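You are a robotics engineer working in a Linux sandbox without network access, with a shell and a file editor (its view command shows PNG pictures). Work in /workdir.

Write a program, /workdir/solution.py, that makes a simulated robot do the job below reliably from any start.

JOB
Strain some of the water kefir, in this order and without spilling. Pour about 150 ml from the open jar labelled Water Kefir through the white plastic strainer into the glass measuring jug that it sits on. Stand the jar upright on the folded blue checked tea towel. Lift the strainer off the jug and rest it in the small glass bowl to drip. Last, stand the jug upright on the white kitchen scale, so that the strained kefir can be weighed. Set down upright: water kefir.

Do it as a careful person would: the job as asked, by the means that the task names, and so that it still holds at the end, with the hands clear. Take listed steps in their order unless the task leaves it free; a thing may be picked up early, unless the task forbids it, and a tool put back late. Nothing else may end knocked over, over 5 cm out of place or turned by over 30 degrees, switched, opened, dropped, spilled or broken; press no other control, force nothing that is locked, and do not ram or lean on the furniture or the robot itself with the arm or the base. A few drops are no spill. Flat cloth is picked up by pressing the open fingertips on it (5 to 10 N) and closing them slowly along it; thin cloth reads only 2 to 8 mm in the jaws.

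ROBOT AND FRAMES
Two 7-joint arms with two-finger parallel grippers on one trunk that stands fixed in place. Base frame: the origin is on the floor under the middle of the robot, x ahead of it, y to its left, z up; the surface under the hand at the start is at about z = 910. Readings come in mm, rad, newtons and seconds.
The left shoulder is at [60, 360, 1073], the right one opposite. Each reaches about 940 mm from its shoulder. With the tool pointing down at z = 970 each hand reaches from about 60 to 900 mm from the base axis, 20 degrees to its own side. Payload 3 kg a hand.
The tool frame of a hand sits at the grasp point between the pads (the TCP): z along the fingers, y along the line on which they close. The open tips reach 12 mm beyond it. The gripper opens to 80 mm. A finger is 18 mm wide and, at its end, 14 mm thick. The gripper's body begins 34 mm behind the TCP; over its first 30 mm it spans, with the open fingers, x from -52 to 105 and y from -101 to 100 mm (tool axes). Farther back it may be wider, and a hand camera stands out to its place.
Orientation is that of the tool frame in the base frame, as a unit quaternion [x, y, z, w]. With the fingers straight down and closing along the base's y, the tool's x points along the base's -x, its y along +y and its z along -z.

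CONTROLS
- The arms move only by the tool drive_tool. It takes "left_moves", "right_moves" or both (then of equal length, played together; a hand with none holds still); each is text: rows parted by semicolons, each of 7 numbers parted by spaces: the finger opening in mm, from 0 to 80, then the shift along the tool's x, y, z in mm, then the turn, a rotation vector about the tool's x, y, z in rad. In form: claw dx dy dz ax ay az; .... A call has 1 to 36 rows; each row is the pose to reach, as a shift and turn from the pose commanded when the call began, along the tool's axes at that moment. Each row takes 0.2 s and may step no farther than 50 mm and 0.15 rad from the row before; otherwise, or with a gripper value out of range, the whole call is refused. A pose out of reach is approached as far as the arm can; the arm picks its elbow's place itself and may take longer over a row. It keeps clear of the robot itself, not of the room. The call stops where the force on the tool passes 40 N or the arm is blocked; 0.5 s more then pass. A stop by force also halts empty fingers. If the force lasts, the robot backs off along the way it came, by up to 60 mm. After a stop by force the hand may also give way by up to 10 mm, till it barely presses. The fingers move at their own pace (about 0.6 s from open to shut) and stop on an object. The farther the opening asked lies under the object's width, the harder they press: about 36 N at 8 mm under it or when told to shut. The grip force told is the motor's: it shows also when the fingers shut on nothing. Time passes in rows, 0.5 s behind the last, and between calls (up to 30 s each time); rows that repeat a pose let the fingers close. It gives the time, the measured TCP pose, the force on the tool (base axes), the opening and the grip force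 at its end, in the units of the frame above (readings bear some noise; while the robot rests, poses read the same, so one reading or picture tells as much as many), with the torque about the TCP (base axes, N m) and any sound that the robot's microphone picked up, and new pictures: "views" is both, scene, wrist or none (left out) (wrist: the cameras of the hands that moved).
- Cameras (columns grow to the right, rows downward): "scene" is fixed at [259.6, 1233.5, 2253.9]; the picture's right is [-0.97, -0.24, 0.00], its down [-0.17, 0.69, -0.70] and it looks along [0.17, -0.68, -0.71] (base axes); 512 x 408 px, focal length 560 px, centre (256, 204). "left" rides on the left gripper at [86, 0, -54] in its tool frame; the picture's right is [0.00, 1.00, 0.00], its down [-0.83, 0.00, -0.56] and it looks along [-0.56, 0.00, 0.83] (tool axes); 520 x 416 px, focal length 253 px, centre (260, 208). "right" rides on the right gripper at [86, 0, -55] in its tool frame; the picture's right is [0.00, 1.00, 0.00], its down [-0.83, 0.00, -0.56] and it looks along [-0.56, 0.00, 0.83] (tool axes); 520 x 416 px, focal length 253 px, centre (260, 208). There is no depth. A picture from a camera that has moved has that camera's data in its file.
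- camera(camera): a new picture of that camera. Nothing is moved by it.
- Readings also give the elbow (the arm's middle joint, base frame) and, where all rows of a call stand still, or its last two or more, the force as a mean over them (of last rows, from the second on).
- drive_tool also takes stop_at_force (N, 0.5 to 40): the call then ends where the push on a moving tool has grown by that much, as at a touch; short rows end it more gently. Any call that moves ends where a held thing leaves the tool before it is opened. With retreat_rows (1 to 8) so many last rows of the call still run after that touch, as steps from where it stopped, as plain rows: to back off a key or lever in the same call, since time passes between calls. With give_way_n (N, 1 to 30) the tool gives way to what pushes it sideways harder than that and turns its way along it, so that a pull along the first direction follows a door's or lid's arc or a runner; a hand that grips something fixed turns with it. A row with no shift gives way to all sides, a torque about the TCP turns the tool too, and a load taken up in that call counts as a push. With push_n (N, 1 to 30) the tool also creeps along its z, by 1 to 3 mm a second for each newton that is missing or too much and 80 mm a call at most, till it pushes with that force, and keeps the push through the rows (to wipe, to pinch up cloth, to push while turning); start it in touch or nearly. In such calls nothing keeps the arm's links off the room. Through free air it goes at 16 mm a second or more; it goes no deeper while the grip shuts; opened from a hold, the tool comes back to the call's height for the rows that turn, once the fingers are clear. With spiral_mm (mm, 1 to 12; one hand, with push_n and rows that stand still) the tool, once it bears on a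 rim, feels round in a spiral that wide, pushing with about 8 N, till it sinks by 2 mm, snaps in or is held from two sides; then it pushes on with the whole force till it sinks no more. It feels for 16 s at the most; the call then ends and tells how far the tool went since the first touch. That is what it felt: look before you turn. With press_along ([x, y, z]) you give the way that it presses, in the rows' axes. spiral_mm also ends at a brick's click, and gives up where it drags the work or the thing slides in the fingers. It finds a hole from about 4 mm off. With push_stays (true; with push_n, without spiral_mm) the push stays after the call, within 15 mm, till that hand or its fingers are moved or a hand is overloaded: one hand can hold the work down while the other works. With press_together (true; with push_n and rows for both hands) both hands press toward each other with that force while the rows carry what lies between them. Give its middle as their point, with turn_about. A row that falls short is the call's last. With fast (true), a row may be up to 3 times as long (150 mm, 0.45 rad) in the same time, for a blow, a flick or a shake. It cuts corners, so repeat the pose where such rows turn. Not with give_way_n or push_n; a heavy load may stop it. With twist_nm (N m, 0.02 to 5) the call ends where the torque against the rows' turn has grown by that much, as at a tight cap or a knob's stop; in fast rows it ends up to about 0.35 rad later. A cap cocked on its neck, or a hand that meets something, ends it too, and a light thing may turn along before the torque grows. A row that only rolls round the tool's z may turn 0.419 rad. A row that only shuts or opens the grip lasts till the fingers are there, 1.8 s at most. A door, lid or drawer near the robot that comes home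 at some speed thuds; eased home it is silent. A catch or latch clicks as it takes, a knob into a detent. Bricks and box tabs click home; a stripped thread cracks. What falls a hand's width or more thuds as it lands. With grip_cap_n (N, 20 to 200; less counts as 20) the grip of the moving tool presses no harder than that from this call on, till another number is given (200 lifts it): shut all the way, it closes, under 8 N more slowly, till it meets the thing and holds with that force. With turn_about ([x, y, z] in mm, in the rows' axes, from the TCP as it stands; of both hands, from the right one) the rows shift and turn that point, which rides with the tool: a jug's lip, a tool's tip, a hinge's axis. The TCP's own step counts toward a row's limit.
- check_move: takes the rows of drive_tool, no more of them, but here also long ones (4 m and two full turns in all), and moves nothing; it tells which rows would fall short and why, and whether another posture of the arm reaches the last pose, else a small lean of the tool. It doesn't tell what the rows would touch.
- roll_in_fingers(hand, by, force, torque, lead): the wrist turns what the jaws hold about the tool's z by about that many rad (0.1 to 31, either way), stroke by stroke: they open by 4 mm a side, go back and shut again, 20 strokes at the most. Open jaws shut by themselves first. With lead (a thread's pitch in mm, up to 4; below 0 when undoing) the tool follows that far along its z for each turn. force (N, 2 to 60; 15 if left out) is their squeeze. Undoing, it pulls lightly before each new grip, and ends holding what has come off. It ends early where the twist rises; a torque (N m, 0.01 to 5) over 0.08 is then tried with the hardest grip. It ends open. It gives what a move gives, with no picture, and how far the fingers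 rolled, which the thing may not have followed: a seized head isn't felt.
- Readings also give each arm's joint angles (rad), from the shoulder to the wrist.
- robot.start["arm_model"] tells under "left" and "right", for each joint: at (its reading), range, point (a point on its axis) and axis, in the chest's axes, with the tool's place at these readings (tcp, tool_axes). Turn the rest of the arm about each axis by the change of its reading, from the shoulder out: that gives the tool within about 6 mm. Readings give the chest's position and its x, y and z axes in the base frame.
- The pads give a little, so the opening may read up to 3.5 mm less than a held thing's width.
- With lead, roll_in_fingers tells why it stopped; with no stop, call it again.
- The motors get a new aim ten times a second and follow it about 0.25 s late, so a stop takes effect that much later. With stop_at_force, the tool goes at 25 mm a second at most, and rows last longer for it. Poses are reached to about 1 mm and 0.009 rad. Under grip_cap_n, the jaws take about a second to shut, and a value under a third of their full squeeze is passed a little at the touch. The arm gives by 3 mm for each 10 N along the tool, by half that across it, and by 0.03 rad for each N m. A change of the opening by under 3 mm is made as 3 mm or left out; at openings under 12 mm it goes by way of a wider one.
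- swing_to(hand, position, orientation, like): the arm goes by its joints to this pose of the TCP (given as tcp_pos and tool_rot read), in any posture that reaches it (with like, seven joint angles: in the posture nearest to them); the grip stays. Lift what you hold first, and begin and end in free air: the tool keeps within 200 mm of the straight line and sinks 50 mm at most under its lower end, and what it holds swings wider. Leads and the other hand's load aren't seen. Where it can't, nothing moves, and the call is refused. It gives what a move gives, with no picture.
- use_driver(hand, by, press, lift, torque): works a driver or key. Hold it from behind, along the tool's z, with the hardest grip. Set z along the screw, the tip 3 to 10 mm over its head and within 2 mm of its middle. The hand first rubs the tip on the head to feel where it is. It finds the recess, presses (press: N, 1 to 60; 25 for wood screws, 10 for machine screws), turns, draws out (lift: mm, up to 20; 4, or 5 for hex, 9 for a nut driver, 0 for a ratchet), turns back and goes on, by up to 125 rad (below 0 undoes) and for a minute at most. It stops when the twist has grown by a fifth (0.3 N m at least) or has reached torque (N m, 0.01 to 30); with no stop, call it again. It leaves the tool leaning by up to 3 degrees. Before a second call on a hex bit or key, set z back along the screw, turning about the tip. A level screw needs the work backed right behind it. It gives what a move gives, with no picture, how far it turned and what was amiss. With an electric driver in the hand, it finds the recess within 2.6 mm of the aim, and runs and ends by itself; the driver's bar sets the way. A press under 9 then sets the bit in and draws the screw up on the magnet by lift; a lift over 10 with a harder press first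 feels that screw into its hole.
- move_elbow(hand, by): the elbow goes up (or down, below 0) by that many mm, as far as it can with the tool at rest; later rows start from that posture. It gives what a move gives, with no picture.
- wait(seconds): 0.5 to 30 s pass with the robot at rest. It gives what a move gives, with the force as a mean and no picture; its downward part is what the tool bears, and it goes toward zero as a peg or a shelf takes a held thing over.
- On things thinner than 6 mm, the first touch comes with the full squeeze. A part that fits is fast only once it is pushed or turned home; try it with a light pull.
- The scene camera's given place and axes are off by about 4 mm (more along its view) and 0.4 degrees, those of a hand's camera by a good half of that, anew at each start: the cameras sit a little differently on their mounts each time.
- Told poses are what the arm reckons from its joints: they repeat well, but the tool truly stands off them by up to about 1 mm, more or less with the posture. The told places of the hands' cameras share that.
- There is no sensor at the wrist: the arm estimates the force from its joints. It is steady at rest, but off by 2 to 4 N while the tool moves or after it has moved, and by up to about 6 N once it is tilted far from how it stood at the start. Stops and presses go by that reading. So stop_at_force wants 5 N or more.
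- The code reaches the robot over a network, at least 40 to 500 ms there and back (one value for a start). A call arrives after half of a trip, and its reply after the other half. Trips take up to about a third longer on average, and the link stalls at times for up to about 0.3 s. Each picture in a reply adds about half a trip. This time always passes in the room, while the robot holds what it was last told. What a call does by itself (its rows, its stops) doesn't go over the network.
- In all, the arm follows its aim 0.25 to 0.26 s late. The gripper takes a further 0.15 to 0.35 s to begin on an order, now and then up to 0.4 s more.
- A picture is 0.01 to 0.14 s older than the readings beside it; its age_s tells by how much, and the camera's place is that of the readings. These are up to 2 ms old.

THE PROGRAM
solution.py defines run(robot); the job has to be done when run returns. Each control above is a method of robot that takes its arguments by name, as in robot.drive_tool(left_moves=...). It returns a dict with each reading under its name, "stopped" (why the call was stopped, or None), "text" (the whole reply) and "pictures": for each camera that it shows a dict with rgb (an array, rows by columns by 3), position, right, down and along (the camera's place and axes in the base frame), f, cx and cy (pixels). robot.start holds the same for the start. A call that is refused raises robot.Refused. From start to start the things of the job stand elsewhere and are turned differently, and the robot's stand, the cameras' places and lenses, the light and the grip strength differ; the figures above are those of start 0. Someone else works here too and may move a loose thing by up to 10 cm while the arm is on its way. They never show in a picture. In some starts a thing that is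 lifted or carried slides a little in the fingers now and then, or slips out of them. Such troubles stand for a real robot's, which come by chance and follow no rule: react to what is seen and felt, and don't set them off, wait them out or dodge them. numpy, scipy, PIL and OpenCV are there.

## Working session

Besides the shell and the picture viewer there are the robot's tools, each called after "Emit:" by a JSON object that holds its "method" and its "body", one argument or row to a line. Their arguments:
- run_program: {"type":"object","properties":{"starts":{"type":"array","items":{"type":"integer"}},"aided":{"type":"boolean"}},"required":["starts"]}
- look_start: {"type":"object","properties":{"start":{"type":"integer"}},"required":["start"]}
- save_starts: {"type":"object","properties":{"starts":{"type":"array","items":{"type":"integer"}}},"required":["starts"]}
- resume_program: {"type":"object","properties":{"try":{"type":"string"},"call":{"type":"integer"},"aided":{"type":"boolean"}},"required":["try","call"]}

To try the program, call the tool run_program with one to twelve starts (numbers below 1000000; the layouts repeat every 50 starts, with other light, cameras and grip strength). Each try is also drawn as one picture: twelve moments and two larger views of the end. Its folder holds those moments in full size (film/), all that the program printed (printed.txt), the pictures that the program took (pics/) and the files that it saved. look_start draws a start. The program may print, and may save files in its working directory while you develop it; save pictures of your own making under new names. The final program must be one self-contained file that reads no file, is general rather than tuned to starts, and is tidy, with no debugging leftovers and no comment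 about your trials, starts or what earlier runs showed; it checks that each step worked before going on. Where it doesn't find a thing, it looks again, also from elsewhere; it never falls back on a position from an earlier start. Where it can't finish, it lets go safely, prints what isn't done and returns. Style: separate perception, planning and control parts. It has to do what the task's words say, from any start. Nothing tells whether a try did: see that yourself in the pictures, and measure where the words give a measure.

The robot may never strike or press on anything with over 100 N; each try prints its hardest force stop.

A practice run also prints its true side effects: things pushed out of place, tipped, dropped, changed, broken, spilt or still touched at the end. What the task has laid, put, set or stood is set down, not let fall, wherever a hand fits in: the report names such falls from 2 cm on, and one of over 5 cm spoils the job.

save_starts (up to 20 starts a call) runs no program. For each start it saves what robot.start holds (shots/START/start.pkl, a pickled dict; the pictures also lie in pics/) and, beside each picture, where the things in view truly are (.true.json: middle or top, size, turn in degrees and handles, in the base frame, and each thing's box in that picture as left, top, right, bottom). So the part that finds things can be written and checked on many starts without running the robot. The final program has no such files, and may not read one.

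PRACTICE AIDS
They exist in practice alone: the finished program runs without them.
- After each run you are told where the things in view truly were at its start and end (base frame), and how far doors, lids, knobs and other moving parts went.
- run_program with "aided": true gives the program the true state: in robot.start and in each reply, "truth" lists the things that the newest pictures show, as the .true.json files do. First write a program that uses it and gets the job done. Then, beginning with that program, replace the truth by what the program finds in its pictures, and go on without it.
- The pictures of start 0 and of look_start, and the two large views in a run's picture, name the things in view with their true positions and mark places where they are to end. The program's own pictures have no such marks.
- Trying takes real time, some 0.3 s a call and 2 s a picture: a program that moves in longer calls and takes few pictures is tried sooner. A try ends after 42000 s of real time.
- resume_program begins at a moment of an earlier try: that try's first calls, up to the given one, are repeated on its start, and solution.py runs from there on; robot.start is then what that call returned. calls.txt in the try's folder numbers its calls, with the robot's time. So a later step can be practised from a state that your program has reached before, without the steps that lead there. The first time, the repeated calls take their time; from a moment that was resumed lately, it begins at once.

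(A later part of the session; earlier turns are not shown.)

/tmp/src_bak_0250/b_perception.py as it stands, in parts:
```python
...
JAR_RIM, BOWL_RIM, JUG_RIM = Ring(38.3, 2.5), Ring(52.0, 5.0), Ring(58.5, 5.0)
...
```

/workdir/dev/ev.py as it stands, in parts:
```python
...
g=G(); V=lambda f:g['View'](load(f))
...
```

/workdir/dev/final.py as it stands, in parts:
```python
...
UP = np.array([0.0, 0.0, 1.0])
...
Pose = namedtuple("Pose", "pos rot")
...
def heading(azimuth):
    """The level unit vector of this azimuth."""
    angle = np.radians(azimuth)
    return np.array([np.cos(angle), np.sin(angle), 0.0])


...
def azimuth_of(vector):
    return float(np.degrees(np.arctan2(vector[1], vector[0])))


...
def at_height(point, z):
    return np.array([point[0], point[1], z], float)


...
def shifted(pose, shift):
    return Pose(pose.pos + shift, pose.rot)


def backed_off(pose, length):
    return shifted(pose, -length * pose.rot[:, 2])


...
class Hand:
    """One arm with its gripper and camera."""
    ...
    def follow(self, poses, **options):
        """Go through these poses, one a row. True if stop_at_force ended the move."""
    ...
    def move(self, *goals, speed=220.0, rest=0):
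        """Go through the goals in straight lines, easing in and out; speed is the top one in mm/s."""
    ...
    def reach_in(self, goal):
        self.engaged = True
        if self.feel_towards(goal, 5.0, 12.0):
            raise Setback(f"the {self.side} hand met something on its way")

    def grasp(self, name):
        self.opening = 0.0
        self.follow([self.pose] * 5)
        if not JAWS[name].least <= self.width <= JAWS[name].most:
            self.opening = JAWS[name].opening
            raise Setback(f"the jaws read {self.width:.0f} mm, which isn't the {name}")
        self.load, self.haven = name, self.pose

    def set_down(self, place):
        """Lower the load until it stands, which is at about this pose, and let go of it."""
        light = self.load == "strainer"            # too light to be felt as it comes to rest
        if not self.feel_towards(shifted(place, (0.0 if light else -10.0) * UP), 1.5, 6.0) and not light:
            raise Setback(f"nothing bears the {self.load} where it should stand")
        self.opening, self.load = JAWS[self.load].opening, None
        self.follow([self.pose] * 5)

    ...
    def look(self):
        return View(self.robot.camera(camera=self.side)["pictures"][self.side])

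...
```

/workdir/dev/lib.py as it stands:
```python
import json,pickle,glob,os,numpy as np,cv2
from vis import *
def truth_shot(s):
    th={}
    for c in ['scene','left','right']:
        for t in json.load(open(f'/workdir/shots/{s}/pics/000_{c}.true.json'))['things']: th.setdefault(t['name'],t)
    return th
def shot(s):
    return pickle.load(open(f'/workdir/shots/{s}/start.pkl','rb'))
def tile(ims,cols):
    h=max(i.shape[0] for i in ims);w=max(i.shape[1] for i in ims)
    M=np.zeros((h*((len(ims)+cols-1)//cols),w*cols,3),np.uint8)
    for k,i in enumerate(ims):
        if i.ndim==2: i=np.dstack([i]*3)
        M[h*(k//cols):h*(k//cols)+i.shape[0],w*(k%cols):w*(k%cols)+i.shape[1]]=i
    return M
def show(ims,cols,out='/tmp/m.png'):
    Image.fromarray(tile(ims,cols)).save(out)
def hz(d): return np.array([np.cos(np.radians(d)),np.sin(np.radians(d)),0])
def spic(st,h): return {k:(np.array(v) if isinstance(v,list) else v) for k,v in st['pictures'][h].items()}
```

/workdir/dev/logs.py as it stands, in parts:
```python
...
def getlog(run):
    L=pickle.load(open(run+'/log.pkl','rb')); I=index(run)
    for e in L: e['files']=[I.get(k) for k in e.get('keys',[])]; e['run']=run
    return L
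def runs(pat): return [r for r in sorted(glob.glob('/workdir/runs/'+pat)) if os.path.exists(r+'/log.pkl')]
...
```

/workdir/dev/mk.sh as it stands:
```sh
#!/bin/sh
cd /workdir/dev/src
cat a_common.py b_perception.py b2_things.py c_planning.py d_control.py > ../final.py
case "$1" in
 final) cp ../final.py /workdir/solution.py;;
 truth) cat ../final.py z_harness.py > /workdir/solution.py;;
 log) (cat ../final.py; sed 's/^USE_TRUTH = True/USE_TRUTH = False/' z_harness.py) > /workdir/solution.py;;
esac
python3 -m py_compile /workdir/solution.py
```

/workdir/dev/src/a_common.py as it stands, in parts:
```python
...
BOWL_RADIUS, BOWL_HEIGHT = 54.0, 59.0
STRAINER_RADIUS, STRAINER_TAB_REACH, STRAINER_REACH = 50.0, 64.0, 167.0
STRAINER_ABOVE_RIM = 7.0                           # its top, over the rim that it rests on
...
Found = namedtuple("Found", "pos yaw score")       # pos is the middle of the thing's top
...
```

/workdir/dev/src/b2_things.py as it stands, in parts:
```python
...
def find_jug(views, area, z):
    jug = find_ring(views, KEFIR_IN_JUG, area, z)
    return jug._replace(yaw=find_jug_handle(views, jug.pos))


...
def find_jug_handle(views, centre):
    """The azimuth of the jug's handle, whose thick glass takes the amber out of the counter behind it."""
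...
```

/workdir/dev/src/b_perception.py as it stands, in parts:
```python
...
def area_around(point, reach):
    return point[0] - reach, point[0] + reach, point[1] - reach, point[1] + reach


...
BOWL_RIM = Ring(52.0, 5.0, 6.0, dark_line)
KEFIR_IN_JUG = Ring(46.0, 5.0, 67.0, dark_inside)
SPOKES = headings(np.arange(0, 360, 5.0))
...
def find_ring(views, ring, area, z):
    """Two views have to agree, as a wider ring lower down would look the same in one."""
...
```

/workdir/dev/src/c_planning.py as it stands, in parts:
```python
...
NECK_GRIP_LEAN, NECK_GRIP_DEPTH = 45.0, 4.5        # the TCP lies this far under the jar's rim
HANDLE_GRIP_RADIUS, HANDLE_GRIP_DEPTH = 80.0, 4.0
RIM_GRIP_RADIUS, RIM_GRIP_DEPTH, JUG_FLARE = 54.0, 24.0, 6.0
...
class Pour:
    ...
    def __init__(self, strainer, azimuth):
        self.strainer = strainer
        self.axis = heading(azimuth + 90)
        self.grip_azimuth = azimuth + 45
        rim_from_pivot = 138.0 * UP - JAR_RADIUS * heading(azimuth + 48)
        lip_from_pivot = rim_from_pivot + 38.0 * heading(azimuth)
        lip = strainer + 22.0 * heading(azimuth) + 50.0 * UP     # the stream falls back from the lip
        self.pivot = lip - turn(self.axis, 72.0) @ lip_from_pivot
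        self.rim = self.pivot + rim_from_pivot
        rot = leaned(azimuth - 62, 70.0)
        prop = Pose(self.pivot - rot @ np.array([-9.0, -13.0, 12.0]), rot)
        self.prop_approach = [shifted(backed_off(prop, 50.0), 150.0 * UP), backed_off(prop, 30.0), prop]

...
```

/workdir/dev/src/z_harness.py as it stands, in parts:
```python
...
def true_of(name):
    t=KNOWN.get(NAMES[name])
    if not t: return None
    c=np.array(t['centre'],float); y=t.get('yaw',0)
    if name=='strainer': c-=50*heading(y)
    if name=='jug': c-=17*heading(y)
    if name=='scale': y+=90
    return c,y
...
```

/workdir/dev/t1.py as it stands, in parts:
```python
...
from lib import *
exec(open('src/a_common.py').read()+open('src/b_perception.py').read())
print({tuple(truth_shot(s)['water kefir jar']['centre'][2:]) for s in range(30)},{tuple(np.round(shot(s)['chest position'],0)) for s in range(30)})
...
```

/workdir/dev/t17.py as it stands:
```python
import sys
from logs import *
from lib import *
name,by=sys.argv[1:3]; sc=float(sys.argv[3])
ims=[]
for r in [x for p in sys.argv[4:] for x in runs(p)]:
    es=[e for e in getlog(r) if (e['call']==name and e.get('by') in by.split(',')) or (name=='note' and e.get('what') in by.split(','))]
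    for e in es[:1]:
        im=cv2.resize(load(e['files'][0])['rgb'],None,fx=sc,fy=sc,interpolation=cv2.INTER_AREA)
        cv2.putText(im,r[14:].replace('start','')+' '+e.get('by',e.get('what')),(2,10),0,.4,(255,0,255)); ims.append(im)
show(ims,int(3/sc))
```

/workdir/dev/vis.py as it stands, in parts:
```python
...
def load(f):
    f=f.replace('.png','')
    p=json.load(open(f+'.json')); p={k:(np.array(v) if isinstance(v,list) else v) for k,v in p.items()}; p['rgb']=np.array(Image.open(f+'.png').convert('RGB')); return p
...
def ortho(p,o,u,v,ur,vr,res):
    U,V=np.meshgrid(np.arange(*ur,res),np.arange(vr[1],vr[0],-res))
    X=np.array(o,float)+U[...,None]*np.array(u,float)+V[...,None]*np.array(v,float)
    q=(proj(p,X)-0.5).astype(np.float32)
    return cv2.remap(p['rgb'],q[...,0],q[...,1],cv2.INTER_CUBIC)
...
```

```bash
cd /workdir/dev; export OMP_NUM_THREADS=1; cat > t19.py <<'E'
from ev import *
import ev
E=[e for r in runs('01[56]*') for e in getlog(r) if e['call']=='strainer' and e['by']=='locate' and e['truth']]
rows=[]
with Pool(2) as P:
    for e,d,y,sc in P.imap(one,E):
        yaw=e['truth'][1]; rows.append([yaw,e['truth'][0][2],d[0],d[1],d@hz(yaw)-d[2]*0,d@hz(yaw+90),e['files'][0].endswith('left.png')])
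a=np.array(rows)
for nm,m in(('jug -40',(abs(a[:,0]+40)<4)&(a[:,1]>980)),('jug other',(abs(a[:,0]+40)>=4)&(a[:,1]>980)),('bowl',a[:,1]<980)):
    for l in(0,1):
        k=m&(a[:,6]==l)
        if k.any(): print(nm,'left' if l else 'right',k.sum(),np.round(a[k,:6].mean(0),1),np.round(a[k,2:6].std(0),1))
E=[e for r in runs('01[56]*') for e in getlog(r) if e['call']=='jug' and e['truth']]
print(E[0]['raw']); print([e for e in getlog(runs('015_start0')[0]) if e['call']=='strainer'][0]['raw'])
for rad,drop in((46,67),(46,62),(46,57),(48,62),(44,62)):
    g['KEFIR_IN_JUG']=g['KEFIR_IN_JUG']._replace(radius=rad,drop=drop)
    R=defaultdict(list)
    for e in E:
        z=1006+(18 if e['truth'][0][2]>968 else 0)
        r=g['find_ring']([V(f) for f in e['files']],g['KEFIR_IN_JUG'],g['area_around'](e['truth'][0],15),z)
        R[e['by'],z].append([*(r.pos-e['truth'][0])[:2],r.score])
    print(rad,drop,[(k,np.round(np.mean(v,0),2).tolist(),np.round(np.std(v,0)[:2],1).tolist()) for k,v in R.items()])
E
python3 t19.py
```

```text
jug -40 right 17 [-40.  996.   -2.4   3.2  -3.9   1. ] [2.2 2.  1.6 2.5]
jug -40 left 9 [-4.00e+01  9.96e+02 -1.70e+00  2.10e+00 -2.70e+00  5.00e-01] [1.5 1.4 1.7 1.1]
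jug other right 6 [-3.450e+01  9.947e+02  2.500e+00  3.000e+00 -3.800e+00 -9.000e-01] [2.5 2.2 2.7 1.8]
bowl left 11 [-1.159e+02  9.596e+02  1.400e+00  2.900e+00 -3.600e+00  2.000e-01] [2.1 1.7 1.8 1.4]
{'name': 'glass measuring jug', 'centre': [708.0, 14.0, 958.0], 'size': [181.0, 124.0, 96.0], 'yaw': 60.0, 'tilt': 0, 'foot_top_z': [910.0, 1006.0], 'handles': [[751.0, 87.0, 964.0]]}
{'name': 'white plastic strainer', 'centre': [741.0, -35.0, 996.0], 'size': [229.0, 100.0, 36.0], 'yaw': -40.0, 'tilt': 0, 'foot_top_z': [978.0, 1013.0], 'handles': [[788.0, -75.0, 1010.0]]}
46 67 [(('locate', 1006), [0.69, 3.48, 0.75], [2.6, 2.8]), (('confirm', 1006), [0.06, 3.9, 0.74], [1.6, 2.7]), (('locate', 1024), [-0.29, 1.15, 0.69], [1.8, 3.5])]
46 62 [(('locate', 1006), [-1.96, 1.78, 0.76], [2.8, 3.4]), (('confirm', 1006), [-1.82, 3.15, 0.74], [2.1, 3.1]), (('locate', 1024), [-0.66, -0.17, 0.72], [1.6, 4.3])]
46 57 [(('locate', 1006), [-3.7, 0.72, 0.75], [3.1, 3.5]), (('confirm', 1006), [-2.46, 0.74, 0.73], [2.1, 3.1]), (('locate', 1024), [-1.22, -1.95, 0.73], [2.1, 4.5])]
48 62 [(('locate', 1006), [-2.87, 0.87, 0.71], [3.0, 3.0]), (('confirm', 1006), [-0.1, 1.71, 0.7], [2.4, 2.9]), (('locate', 1024), [-1.43, -0.45, 0.74], [1.8, 3.0])]
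44 62 [(('locate', 1006), [0.91, 2.59, 0.75], [3.6, 3.0]), (('confirm', 1006), [-3.04, 3.53, 0.71], [1.5, 2.4]), (('locate', 1024), [1.46, 3.82, 0.57], [1.9, 4.2])]
```

```bash
cd /workdir/dev; export OMP_NUM_THREADS=1; cat > t20.py <<'E'
from ev import *
E=[e for r in runs('01[56]*') for e in getlog(r) if e['call']=='jug' and e['truth']]
Ring=g['Ring']
for rad,drop in((58.5,0),(58,4),(57,8)):
    R=defaultdict(list)
    for e in E:
        z=1006+(18 if e['truth'][0][2]>968 else 0); vs=[V(f) for f in e['files']]
        d=g['find_ring'](vs,Ring(47,5,64,g['dark_inside']),g['area_around'](e['truth'][0],15),z)
        r=g['find_ring'](vs,Ring(rad,5,drop,g['dark_line']),g['area_around'](d.pos,8),z)
        R[e['by'],z].append([*(d.pos-e['truth'][0])[:2],*(r.pos-e['truth'][0])[:2],r.score])
    print(rad,drop); [print('  ',k,np.round(np.mean(v,0),2).tolist(),np.round(np.std(v,0)[:4],1).tolist(),np.round(np.abs(v).max(0)[:4],1).tolist()) for k,v in R.items()]
ims=[]
for r in runs('01[56]*')[:4]:
  for e in [e for e in getlog(r) if e['call']=='strainer' and e['by']=='locate'][::10][:1]:
    v=V(e['files'][0]); s=g['find_strainer']([v],g['area_around'](e['truth'][0],15),1013.)
    im=ortho(load(e['files'][0]),s.pos,hz(s.yaw),hz(s.yaw+90),(-80,180),(-65,65),0.35).copy()
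    A,B=np.meshgrid(np.arange(-80,180,.35),np.arange(65,-65,-.35)); im[np.abs(g['strainer_depth'](A,B))<.2]=(255,0,0); ims.append(im)
show(ims,2)
E
python3 t20.py
```

```text
58.5 0
   ('locate', 1006) [-2.04, 2.38, 0.98, 0.9, 0.21] [2.8, 2.7, 2.1, 2.2] [6.9, 7.1, 4.1, 3.6]
   ('confirm', 1006) [-0.09, 3.01, 0.11, 1.22, 0.16] [2.0, 2.9, 1.9, 2.5] [4.0, 8.1, 4.4, 7.2]
   ('locate', 1024) [-0.46, 0.37, -0.88, -1.53, 0.1] [2.0, 4.0, 2.6, 3.0] [3.5, 8.1, 5.7, 7.8]
58 4
   ('locate', 1006) [-2.04, 2.38, 0.48, 0.44, 0.18] [2.8, 2.7, 2.3, 2.0] [6.9, 7.1, 4.2, 3.3]
   ('confirm', 1006) [-0.09, 3.01, 1.17, 1.52, 0.13] [2.0, 2.9, 2.4, 2.6] [4.0, 8.1, 4.3, 5.9]
   ('locate', 1024) [-0.46, 0.37, -0.27, -0.88, 0.23] [2.0, 4.0, 2.0, 2.7] [3.5, 8.1, 3.3, 5.4]
57 8
   ('locate', 1006) [-2.04, 2.38, 1.82, 0.97, 0.09] [2.8, 2.7, 2.8, 2.9] [6.9, 7.1, 5.5, 5.4]
   ('confirm', 1006) [-0.09, 3.01, 2.85, 4.33, 0.1] [2.0, 2.9, 3.3, 1.8] [4.0, 8.1, 10.4, 7.3]
   ('locate', 1024) [-0.46, 0.37, 0.62, 0.53, 0.35] [2.0, 4.0, 1.6, 3.1] [3.5, 8.1, 2.9, 5.2]
```

View /tmp/m.png

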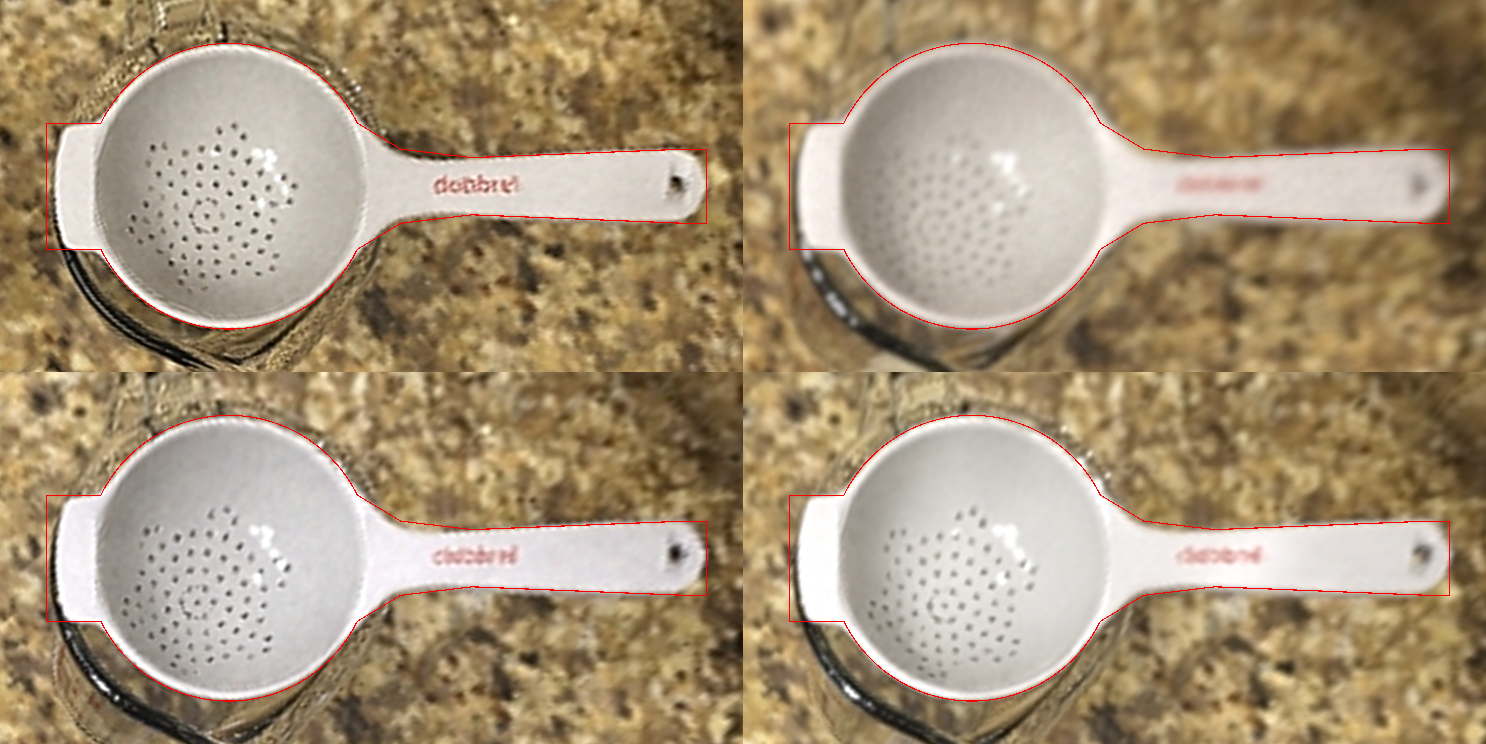

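```bash
cd /workdir/dev; export OMP_NUM_THREADS=1; python3 - <<'E'
def sub(p,*pairs):
    s=open(p).read()
    for a,b in pairs:
        assert a in s,(p,a); s=s.replace(a,b)
    open(p,'w').write(s)
sub('src/a_common.py',('50.0, 64.0, 167.0','50.0, 61.0, 168.0'))
sub('src/c_planning.py',('HANDLE_GRIP_DEPTH = 80.0, 4.0','HANDLE_GRIP_DEPTH = 83.0, 4.0'),('strainer + 22.0 * heading','strainer + 25.0 * heading'))
sub('src/z_harness.py',('c-=50*heading','c-=53.5*heading'))
sub('src/b_perception.py',('KEFIR_IN_JUG = Ring(46.0, 5.0, 67.0, dark_inside)','JUG_RIM = Ring(58.0, 5.0, 4.0, dark_line)\nKEFIR_IN_JUG = Ring(47.0, 5.0, 64.0, dark_inside)'))
sub('src/b2_things.py',('''    jug = find_ring(views, KEFIR_IN_JUG, area, z)
    return jug._replace(yaw=find_jug_handle(views, jug.pos))''','''    """The kefir tells that it is the jug; the rim, which is faint, tells its place more closely."""
    kefir = find_ring(views, KEFIR_IN_JUG, area, z)
    rim = find_ring(views, JUG_RIM, area_around(kefir.pos, 8.0), z).pos
    return Found(rim, find_jug_handle(views, rim), kefir.score)'''))
E
cat > sub.py <<'E'
def sub(p,*pairs):
    s=open('/workdir/dev/src/'+p).read()
    for a,b in pairs:
        assert s.count(a)==1,(p,a,s.count(a)); s=s.replace(a,b)
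    open('/workdir/dev/src/'+p,'w').write(s)
E
./mk.sh truth; python3 - <<'E'
from logs import *
from lib import *
ims=[]
for r in runs('016*')[:4]:
    for w in('hover','stand','prophover','propnear'):
        e=[e for e in getlog(r) if e.get('what')==w][0]
        ims.append(cv2.resize(load(e['files'][0])['rgb'],None,fx=.75,fy=.75,interpolation=cv2.INTER_AREA))
show(ims,4)
E
```

```text
(no output)
```

View /tmp/m.png

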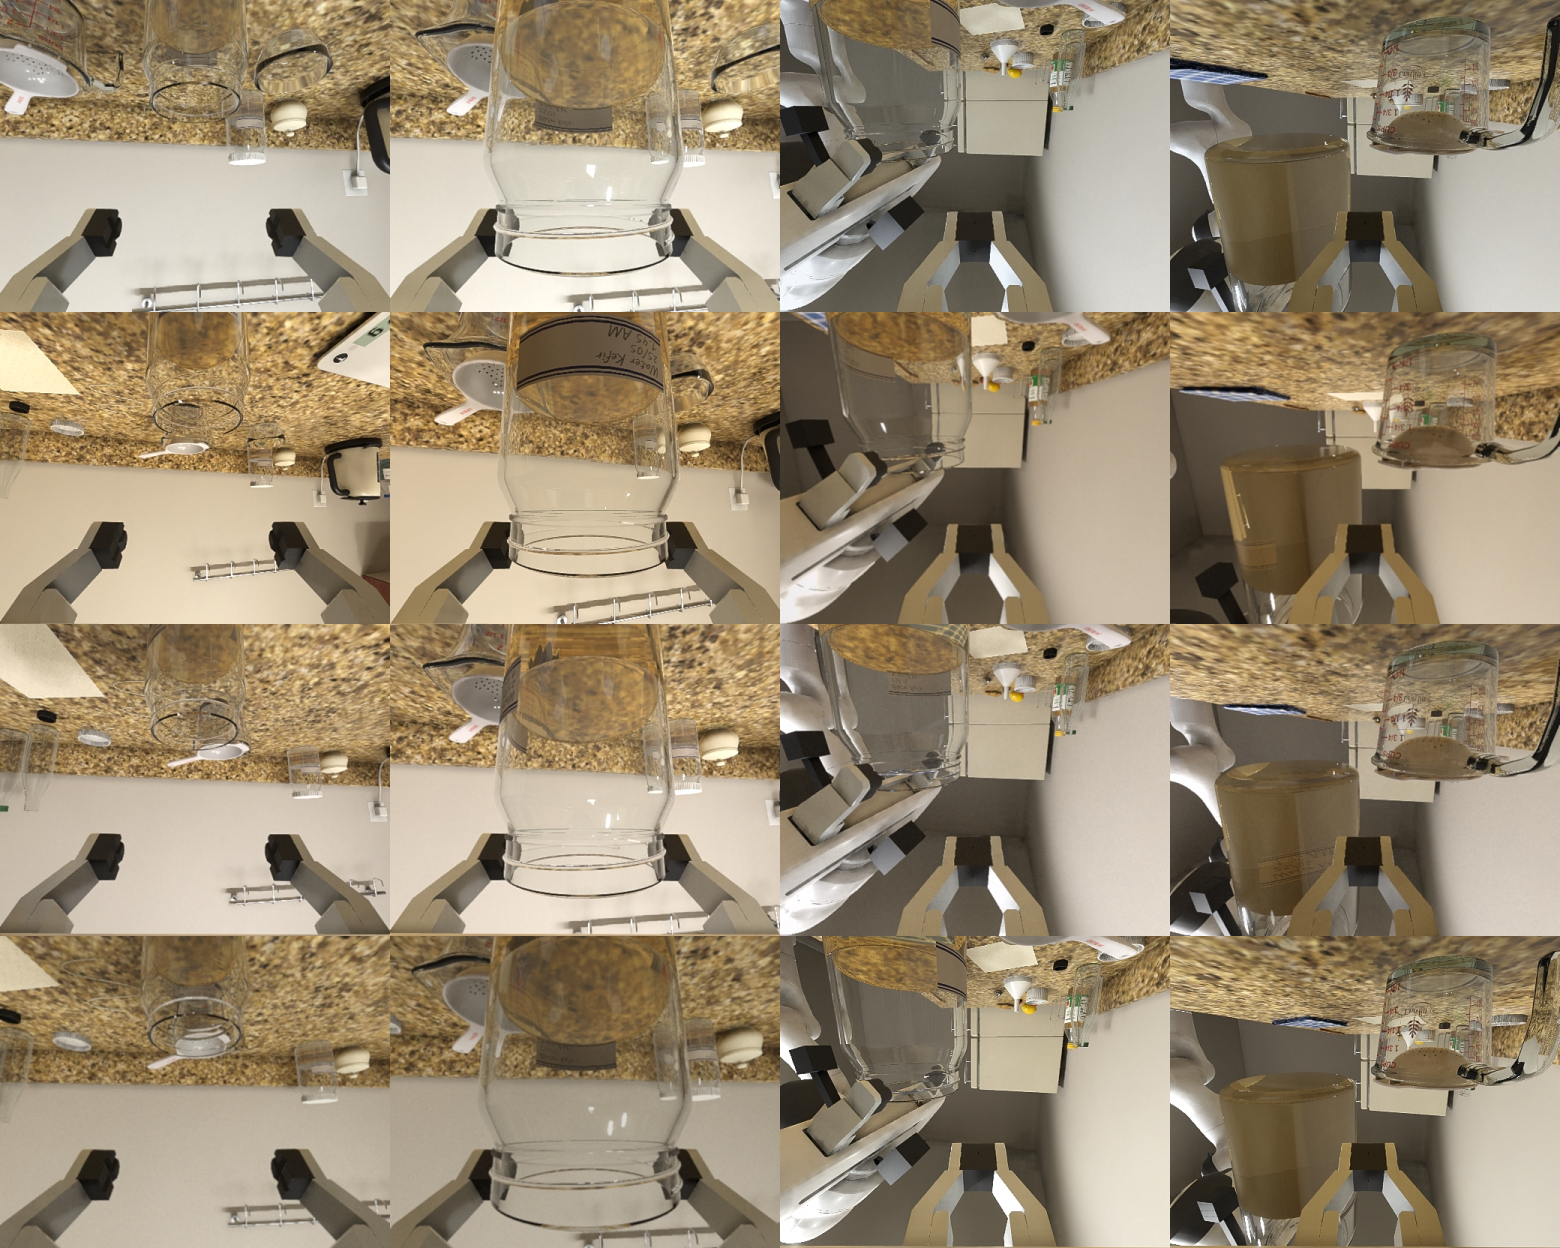

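```bash
cd /workdir/dev; export OMP_NUM_THREADS=1; cat > t21.py <<'E'
from ev import *
for what,name,z in(('hover','jar',1078.),('stand','strainer',1013.)):
  for r in runs('01[567]*'):
    L=getlog(r)
    for i,e in enumerate(L):
        if e.get('what')==what:
            prev=[x for x in L[:i] if x['call']==name and x['truth']][-1]; c=prev['truth'][0].copy()
            if name=='strainer': c-=3.5*hz(prev['truth'][1])
            v=V(e['files'][0]); f=g['SEARCHES'][name].finder
            a=f([v],g['area_around'](c,30),z); others=[f([v],g['area_around'](c+70*hz(k),30),z).score for k in(0,90,180,270)]
            print(what,r[14:],np.round((a.pos-c)[:2],1),round(a.yaw),round(a.score,2),np.round(others,2))
E
python3 t21.py
```

```text
hover 016_start10 [-2.2 -2.1] 0 0.53 [-0.05 -0.01  0.04 -0.01]
hover 016_start11 [1.1 2. ] 0 0.59 [-0.01 -0.01  0.06  0.04]
hover 016_start11 [1.5 1.3] 0 0.55 [-0.03  0.03  0.04  0.03]
hover 016_start11 [1.4 0.9] 0 0.65 [-0.03  0.02  0.06 -0.01]
hover 016_start17 [5.9 1.4] 0 0.55 [ 0.01  0.    0.05 -0.01]
hover 016_start2 [-4.2  0.9] 0 0.64 [-0.04 -0.03  0.05 -0.01]
hover 016_start24 [-3.   2.2] 0 0.43 [-0.04 -0.02  0.03 -0.03]
hover 016_start3 [ 2.8 -3.5] 0 0.66 [-0.02  0.02  0.06  0.07]
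hover 016_start5 [5.4 2.1] 0 0.47 [ 0.   -0.04  0.05 -0.02]
hover 016_start5 [5.9 1.8] 0 0.53 [-0.02  0.02  0.09  0.  ]
hover 016_start7 [ 3.4 -2.7] 0 0.31 [-0.06 -0.06  0.03 -0.  ]
stand 015_start0 [ 6.9 -1.3] 320 0.54 [0.54 0.54 0.54 0.54]
stand 015_start1 [6.2 0.3] 320 0.59 [0.59 0.59 0.59 0.26]
stand 015_start12 [-1.   2.1] 319 0.49 [0.28 0.19 0.49 0.49]
stand 016_start10 [-1.5 -1.8] 319 0.53 [0.29 0.24 0.53 0.32]
stand 016_start11 [-1.   2.6] 319 0.62 [0.62 0.62 0.62 0.62]
stand 016_start11 [1.2 1.6] 319 0.58 [0.58 0.58 0.58 0.58]
stand 016_start17 [2.5 0.7] 319 0.5 [0.29 0.5  0.5  0.5 ]
stand 016_start2 [-3.7 -0.1] 319 0.56 [0.26 0.24 0.24 0.33]
stand 016_start24 [-2.2  1.4] 319 0.52 [0.28 0.52 0.52 0.52]
stand 016_start3 [ 1.  -2.7] 319 0.5 [0.28 0.5  0.5  0.29]
stand 016_start5 [3.4 0.7] 319 0.61 [0.61 0.61 0.61 0.37]
stand 016_start7 [ 3.  -1.8] 320 0.55 [0.33 0.23 0.55 0.55]
```

```bash
cd /workdir/dev; export OMP_NUM_THREADS=1; python3 - <<'E'
from logs import *
for r in runs('01[567]*'):
    L=getlog(r); s=''
    for name in('jar','strainer','jug'):
        es=[e for e in L if e['call']=='note' and e['name']==name and e['rel'] is not None and e['what'] not in('hover','prophover','propnear')]
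        last=None
        for e in es:
            if e['what']=='closed': s+=' | '+name[:3]+'@%.0f'%e['t']
            elif last is not None: s+=' %s:%.0f'%(e['what'][:5],np.linalg.norm(e['rel']-last))
            last=e['rel']
    print(r[14:].replace('start',''),s)
E
python3 t17.py bowl watch 0.75 '01[56]*'
```

```text
015_0  | jar@52 lifte:1 stand:1 propp:2 back:2 over :3 | str@148 lifte:1 over :3 | jug@211 lifte:5 over :3
015_1  | jar@50 lifte:1 stand:1 propp:3 back:1 over :1 | str@176 swung:1 | str@225 swung:1 | str@266 lifte:1 over :1 | jug@323 lifte:1 over :1
015_12  | jar@56 lifte:0 stand:1 propp:1 back:1 over :2 | str@166 lifte:1 over :0 | jug@231 lifte:1 over :3
016_10  | jar@74 lifte:2 stand:1 propp:1 back:2 over :1 | str@214 lifte:5 over :0 | jug@285 lifte:1 over :0
016_11  | jar@51 lifte:1 stand:5 | jar@118 lifte:1 stand:1 propp:0 back:8 | jar@229 lifte:1 over :1 | str@290 lifte:1 over :1 | jug@353 lifte:2 over :4
016_17  | jar@62 lifte:1 stand:1 propp:4 back:1 over :2 | str@214 lifte:1 over :1 | jug@287 lifte:2 over :1
016_2  | jar@52 lifte:0 stand:1 propp:0 back:1 over :3 | str@212 swung:1 | str@259 swung:1 | str@300 lifte:1 over :3 | jug@361 lifte:23 over :3
016_24  | jar@59 lifte:1 stand:1 propp:1 back:2 over :2 | str@191 lifte:0 over :2 | jug@257 lifte:2 over :1
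016_3  | jar@57 lifte:2 stand:1 propp:3 back:1 over :1 | str@188 lifte:2 over :2 | jug@249 lifte:2 over :2
016_5  | jar@64 | jar@111 lifte:1 stand:2 propp:5 back:5 over :2 | str@264 lifte:1 over :1 | jug@336 lifte:20 over :1
016_7  | jar@62 lifte:1 stand:1 propp:1 back:2 over :5 | str@202 lifte:1 over :1 | jug@271 lifte:1 over :25
017_0 
017_24 
017_3 
017_7 
```

View /tmp/m.png

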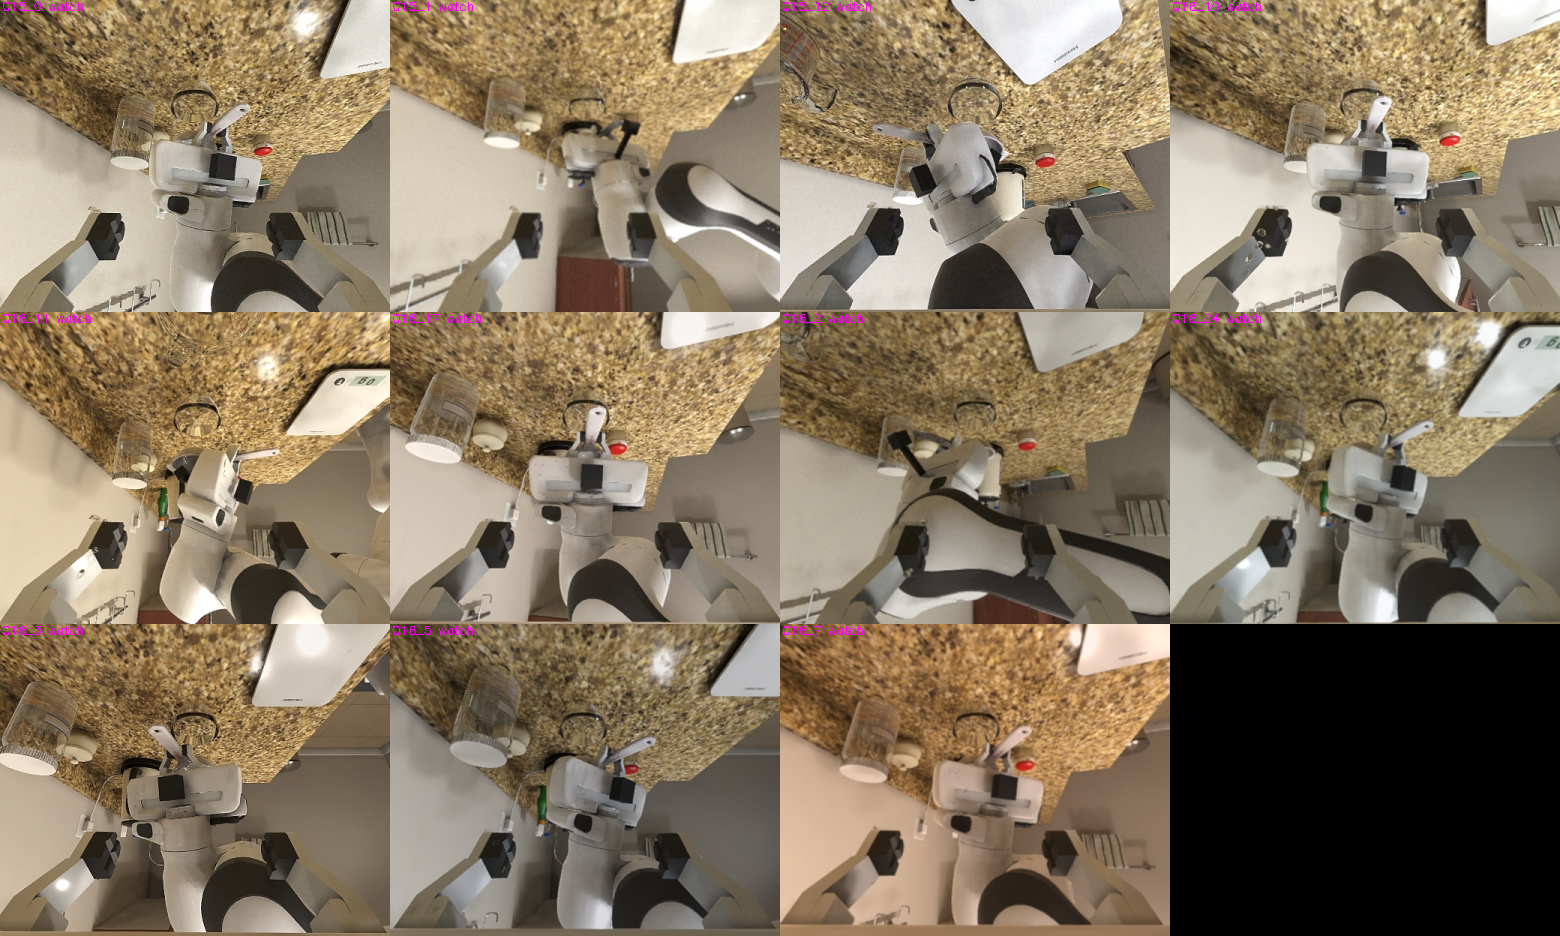

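```bash
cd /workdir/dev; export OMP_NUM_THREADS=1; python3 - <<'E'
from logs import *
from lib import *
ims=[]
for r in runs('016_start[257]')+runs('016_start11'):
    L=getlog(r)
    for e in L:
        if e['call']=='note' and e['name']=='jug':
            print(r[14:],e['what'],e['rel'],e['w'],e['truth']['centre'],e['truth']['yaw'],e['truth']['tilt'],e['truth']['foot_top_z'],np.round(e['hand'][0]))
            ims.append(cv2.resize(load(e['files'][0])['rgb'],None,fx=.7,fy=.7,interpolation=cv2.INTER_AREA))
    e=[e for e in L if e['call']=='scale' and e['by']=='watch'][0]; ims.append(cv2.resize(load(e['files'][0])['rgb'],None,fx=.7,fy=.7,interpolation=cv2.INTER_AREA))
show(ims,4)
E
```

```text
016_start2 closed [-16.2 -50.5  26.8] 6.4 [806.0, -84.0, 958.0] 55.0 0 [910.0, 1006.0] [753. -68. 979.]
016_start2 lifted [-14.9 -47.3  49.2] 9.1 [804.0, -84.0, 963.0] 54.0 7 [906.0, 1019.0] [ 752.  -67. 1007.]
016_start2 over scale [-12.1 -48.5  50.6] 9.0 [477.0, 189.0, 980.0] 54.0 7 [919.0, 1041.0] [ 426.  209. 1025.]
016_start5 closed [-16.4 -47.2  31.3] 6.2 [657.0, -36.0, 958.0] 60.0 0 [910.0, 1007.0] [605. -25. 983.]
016_start5 lifted [-13.5 -42.   50.8] 7.5 [652.0, -36.0, 964.0] 61.0 10 [902.0, 1026.0] [ 605.  -24. 1010.]
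016_start5 over scale [-13.6 -42.8  49.6] 7.5 [324.0, 243.0, 982.0] 60.0 9 [921.0, 1042.0] [ 276.  255. 1026.]
016_start7 closed [-16.2 -48.   32.3] 6.3 [708.0, 14.0, 958.0] 60.0 0 [910.0, 1007.0] [655.  26. 984.]
016_start7 lifted [-16.7 -47.5  33. ] 5.9 [707.0, 15.0, 983.0] 60.0 3 [931.0, 1034.0] [ 655.   26. 1011.]
016_start7 over scale [-14.4 -51.   58.1] 9.1 [383.0, 290.0, 977.0] 57.0 2 [926.0, 1029.0] [ 326.  306. 1029.]
016_start11 closed [-16.5 -49.2  30.6] 6.2 [706.0, -85.0, 958.0] 59.0 0 [910.0, 1006.0] [652. -73. 982.]
016_start11 lifted [-15.5 -48.2  31.8] 5.7 [704.0, -85.0, 983.0] 59.0 3 [931.0, 1034.0] [ 652.  -73. 1010.]
016_start11 over scale [-15.2 -48.4  35.8] 5.5 [374.0, 193.0, 995.0] 56.0 3 [943.0, 1048.0] [ 322.  206. 1026.]
```

View /tmp/m.png

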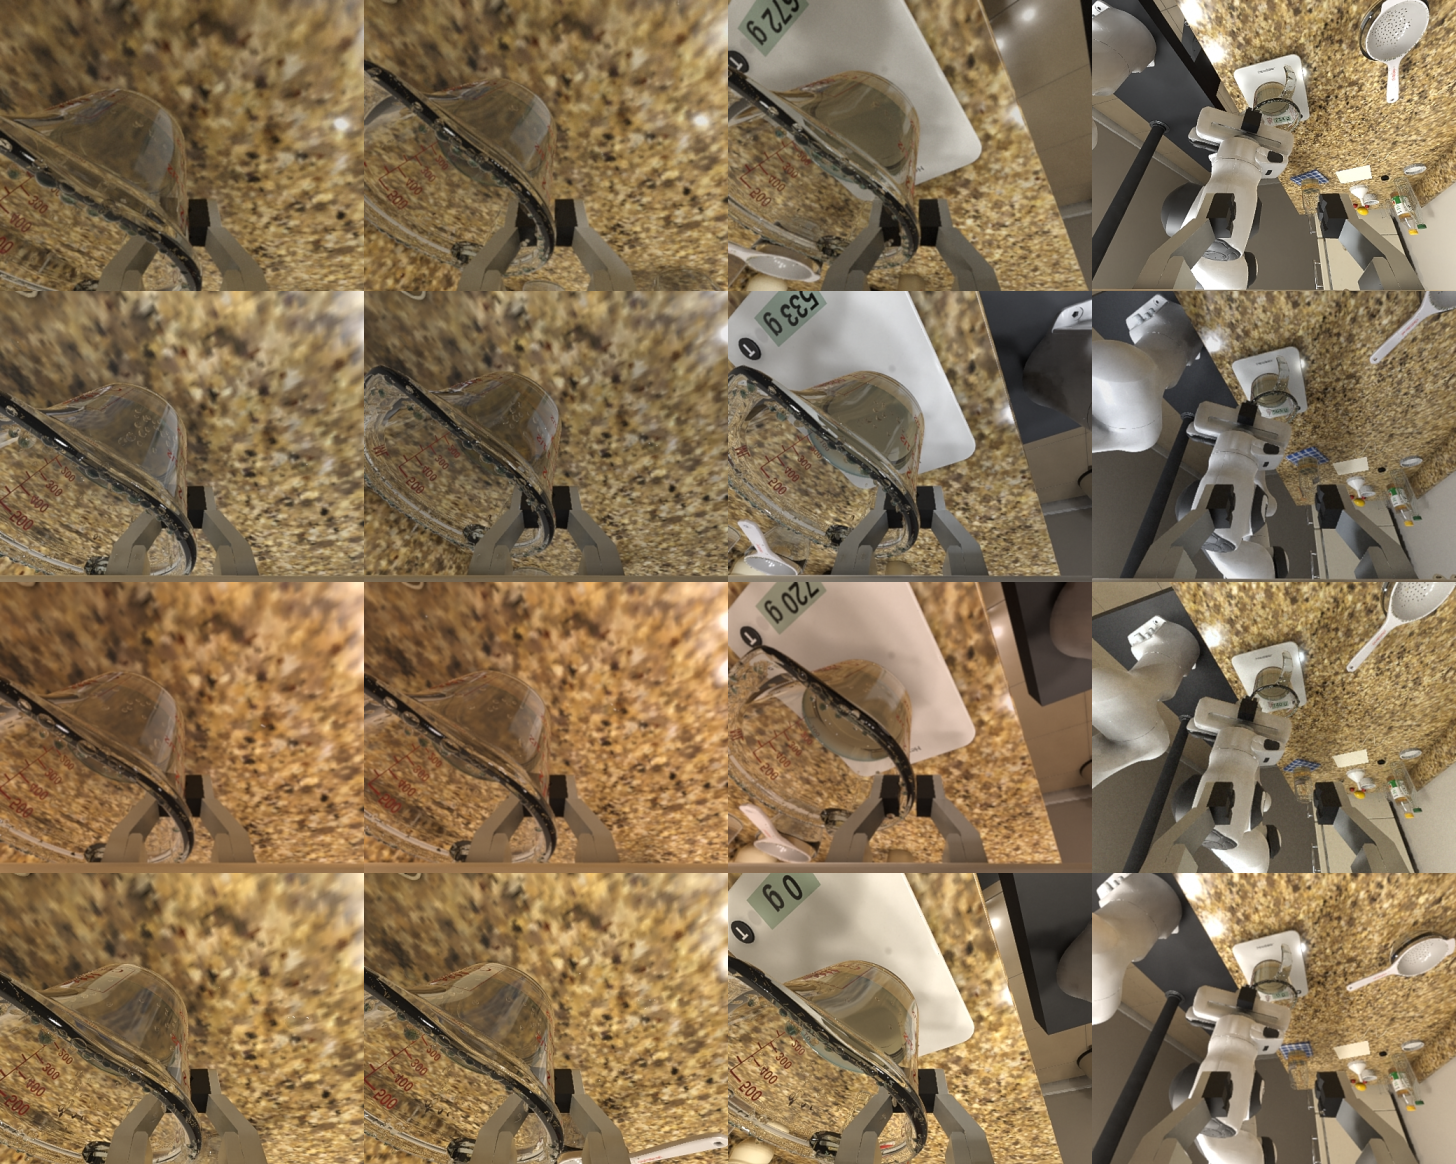

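```bash
cd /workdir/runs; ls 016_start2 | head -20; tail -n 45 016_start2/calls.txt | cut -c1-200; cat 016_start2/printed.txt | tail -5
```

```text
calls.txt
film
film.png
idx.pkl
log.pkl
pics
printed.txt
solution.py
425 344.1 s check_move
426 344.1 s check_move
427 344.2 s check_move
428 344.5 s check_move
429 344.6 s check_move
430 344.7 s check_move
431 344.8 s check_move
432 344.9 s check_move
433 345.0 s check_move
434 345.1 s check_move
435 350.1 s drive_tool
436 350.1 s camera
437 351.6 s drive_tool
438 351.7 s camera
439 351.9 s check_move
440 354.3 s drive_tool
441 354.4 s camera
442 356.4 s drive_tool
443 358.8 s drive_tool
444 361.0 s drive_tool
445 361.1 s camera
446 363.1 s drive_tool
447 363.2 s camera
448 363.4 s check_move
449 369.4 s drive_tool
450 369.5 s camera
451 369.6 s check_move
452 374.8 s drive_tool
453 374.9 s camera
454 376.6 s drive_tool
455 378.6 s drive_tool
456 381.6 s swing_to
457 382.9 s drive_tool
458 385.1 s drive_tool
459 385.2 s check_move
460 387.0 s drive_tool
461 387.1 s check_move
462 387.2 s check_move
463 387.3 s check_move
464 387.4 s check_move
465 388.6 s drive_tool
466 388.6 s camera
467 390.1 s drive_tool
468 390.2 s camera
469 393.5 s swing_to
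poured 141
Done.
```

```bash
cd /workdir/dev; ./mk.sh truth; cat > xj.py <<'E'

def run(robot):
    last={}
    class Spy:
        start=robot.start; Refused=robot.Refused
        def __getattr__(s,n):
            def f(**k):
                r=getattr(robot,n)(**k); last.update(r)
                for t in r.get('truth') or []: last[t['name']]=t
                return r
            return f
    h=Hand(Spy(),'right'); h.opening=40.
    def rep(w):
        f=last.get('right_force'); h.look(); t=last['glass measuring jug']
        rel=h.measured.rot.T@(np.array(t['centre'])-h.measured.pos)
        print(' %s t%.0f rel %.0f w%.1f g%.0f fz%.1f tilt%d'%(w,h.time,rel[2],h.width,last['right_gripper_force'],f[2] if f else 0,t['tilt']),end=';')
    h.look(); t=last['glass measuring jug']; az=t['yaw']+105
    base=backed_off(h.pose,-140.)
    az=azimuth_of(base.pos-(np.array(t['centre'])-17*heading(t['yaw'])))
    for depth in (24,24,31,16):
        t=last['glass measuring jug']; rim=at_height(np.array(t['centre'])-17*heading(t['yaw']),1006)
        grip=Pose(rim+(54-(depth-24)*.1)*heading(az)-depth*UP,base.rot)
        print('\ndepth',depth,end=':')
        try:
            h.move(backed_off(grip,42.),speed=120.); h.reach_in(grip); h.grasp('jug'); rep('closed')
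            h.move(shifted(grip,28*UP),speed=35.); rep('28')
            h.move(shifted(grip,44*UP),speed=35.); rep('44')
            h.move(shifted(grip,44*UP-60*heading(0)),shifted(grip,44*UP),speed=140.); rep('moved')
            h.set_down(grip); h.move(backed_off(h.pose,60.),speed=50.); h.look()
        except Setback as e: print(e); h.follow([h.pose]*4); h.move(backed_off(h.pose,60.),speed=50.); h.look()
E
python3 - <<'E'
s=open('/workdir/dev/final.py').read()+open('/workdir/dev/xj.py').read()
open('/workdir/solution.py','w').write(s)
E
```

```text
(no output)
```

Emit:
{"method": "resume_program", "body": {
  "try": "016_start2",
  "call": 441,
  "aided": true
}}

```text
start 2: the program ran to its end; ended at 443 s after 57 calls; force stops 0; side effects: spilled 7 ml or g; something was spilt; picture: runs/018_start2/film.png
truly, at the start (base frame, mm): water kefir jar middle [637.0, -128.0, 994.0], turned 87.0 degrees; glass measuring jug middle [808.0, -86.0, 958.0], turned 60.0 degrees; folded tea towel middle [502.0, -422.0, 918.0], turned 113.0 degrees; white plastic strainer middle [841.0, -135.0, 996.0], turned -40.0 degrees; small glass bowl middle [724.0, 284.0, 939.0], turned -120.0 degrees; kitchen scale pan top [470.0, 178.0, 928.0], turned 0.0 degrees; kitchen scale middle [470.0, 160.0, 919.0], turned 0.0 degrees; kitchen scale tare button middle [525.0, 74.0, 929.0], slid to -0.0 (shut 0.0, open 2.0); cotton string middle [792.0, -275.0, 911.0]
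truly, at the end (base frame, mm): water kefir jar middle [500.0, -421.0, 1011.0], turned 84.0 degrees; glass measuring jug middle [768.0, -75.0, 958.0], turned 47.0 degrees; folded tea towel middle [502.0, -422.0, 918.0], turned 113.0 degrees; white plastic strainer middle [736.0, 230.0, 964.0], turned -80.0 degrees; small glass bowl middle [724.0, 284.0, 939.0], turned -120.0 degrees; kitchen scale pan top [470.0, 178.0, 928.0], turned 0.0 degrees; kitchen scale tare button middle [525.0, 74.0, 929.0], slid to -0.0 (shut 0.0, open 2.0); cotton string middle [792.0, -275.0, 911.0]; kitchen scale middle [470.0, 160.0, 919.0], turned 0.0 degrees; muslin jar cover middle [730.0, -440.0, 910.0], its own corners [[635.0, -379.0, 910.0], [668.0, -535.0, 910.0], [825.0, -502.0, 910.0], [792.0, -345.0, 910.0]], 100% lying open; white jar lid middle [990.0, 260.0, 1073.0], turned -82.0 degrees; sugar water jar middle [990.0, 260.0, 994.0], turned -82.0 degrees
truly, parts that move: kitchen scale tare button slides from 0 (shut) to 2 (open) mm: -0 at the start, -0 to -0 on the way, -0 at the end; dial turns from 0 (shut) to 355 (open) degrees: 0 at the start, 0 to 0 on the way, 0 at the end; kettle lid turns from 0 (shut) to 82 (open) degrees: -0 at the start, -0 to -0 on the way, -0 at the end; kettle switch turns from 0 (shut) to 14 (open) degrees: 0 at the start, 0 to 0 on the way, 0 at the end

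depth 24: closed t361 rel 30 w6.2 g25 fz2.1 tilt0; 28 t363 rel 51 w8.8 g25 fz0.4 tilt8; 44 t365 rel 57 w8.8 g25 fz-7.0 tilt16; moved t367 rel 57 w8.8 g25 fz-5.9 tilt16;
depth 24: closed t380 rel 30 w6.2 g25 fz3.1 tilt0; 28 t382 rel 33 w5.5 g25 fz-6.5 tilt4; 44 t384 rel 33 w5.5 g26 fz-6.7 tilt4; moved t386 rel 33 w5.5 g25 fz-6.0 tilt4;
depth 31: closed t403 rel 22 w5.3 g25 fz2.2 tilt0; 28 t405 rel 24 w5.0 g26 fz-7.5 tilt4; 44 t407 rel 25 w5.0 g25 fz-6.2 tilt4; moved t409 rel 25 w5.0 g24 fz-5.8 tilt4;
depth 16: closed t426 rel 38 w4.7 g25 fz2.2 tilt0; 28 t428 rel 39 w4.3 g25 fz-6.2 tilt4; 44 t430 rel 39 w4.3 g25 fz-6.3 tilt4; moved t432 rel 39 w4.3 g25 fz-4.4 tilt4;
```

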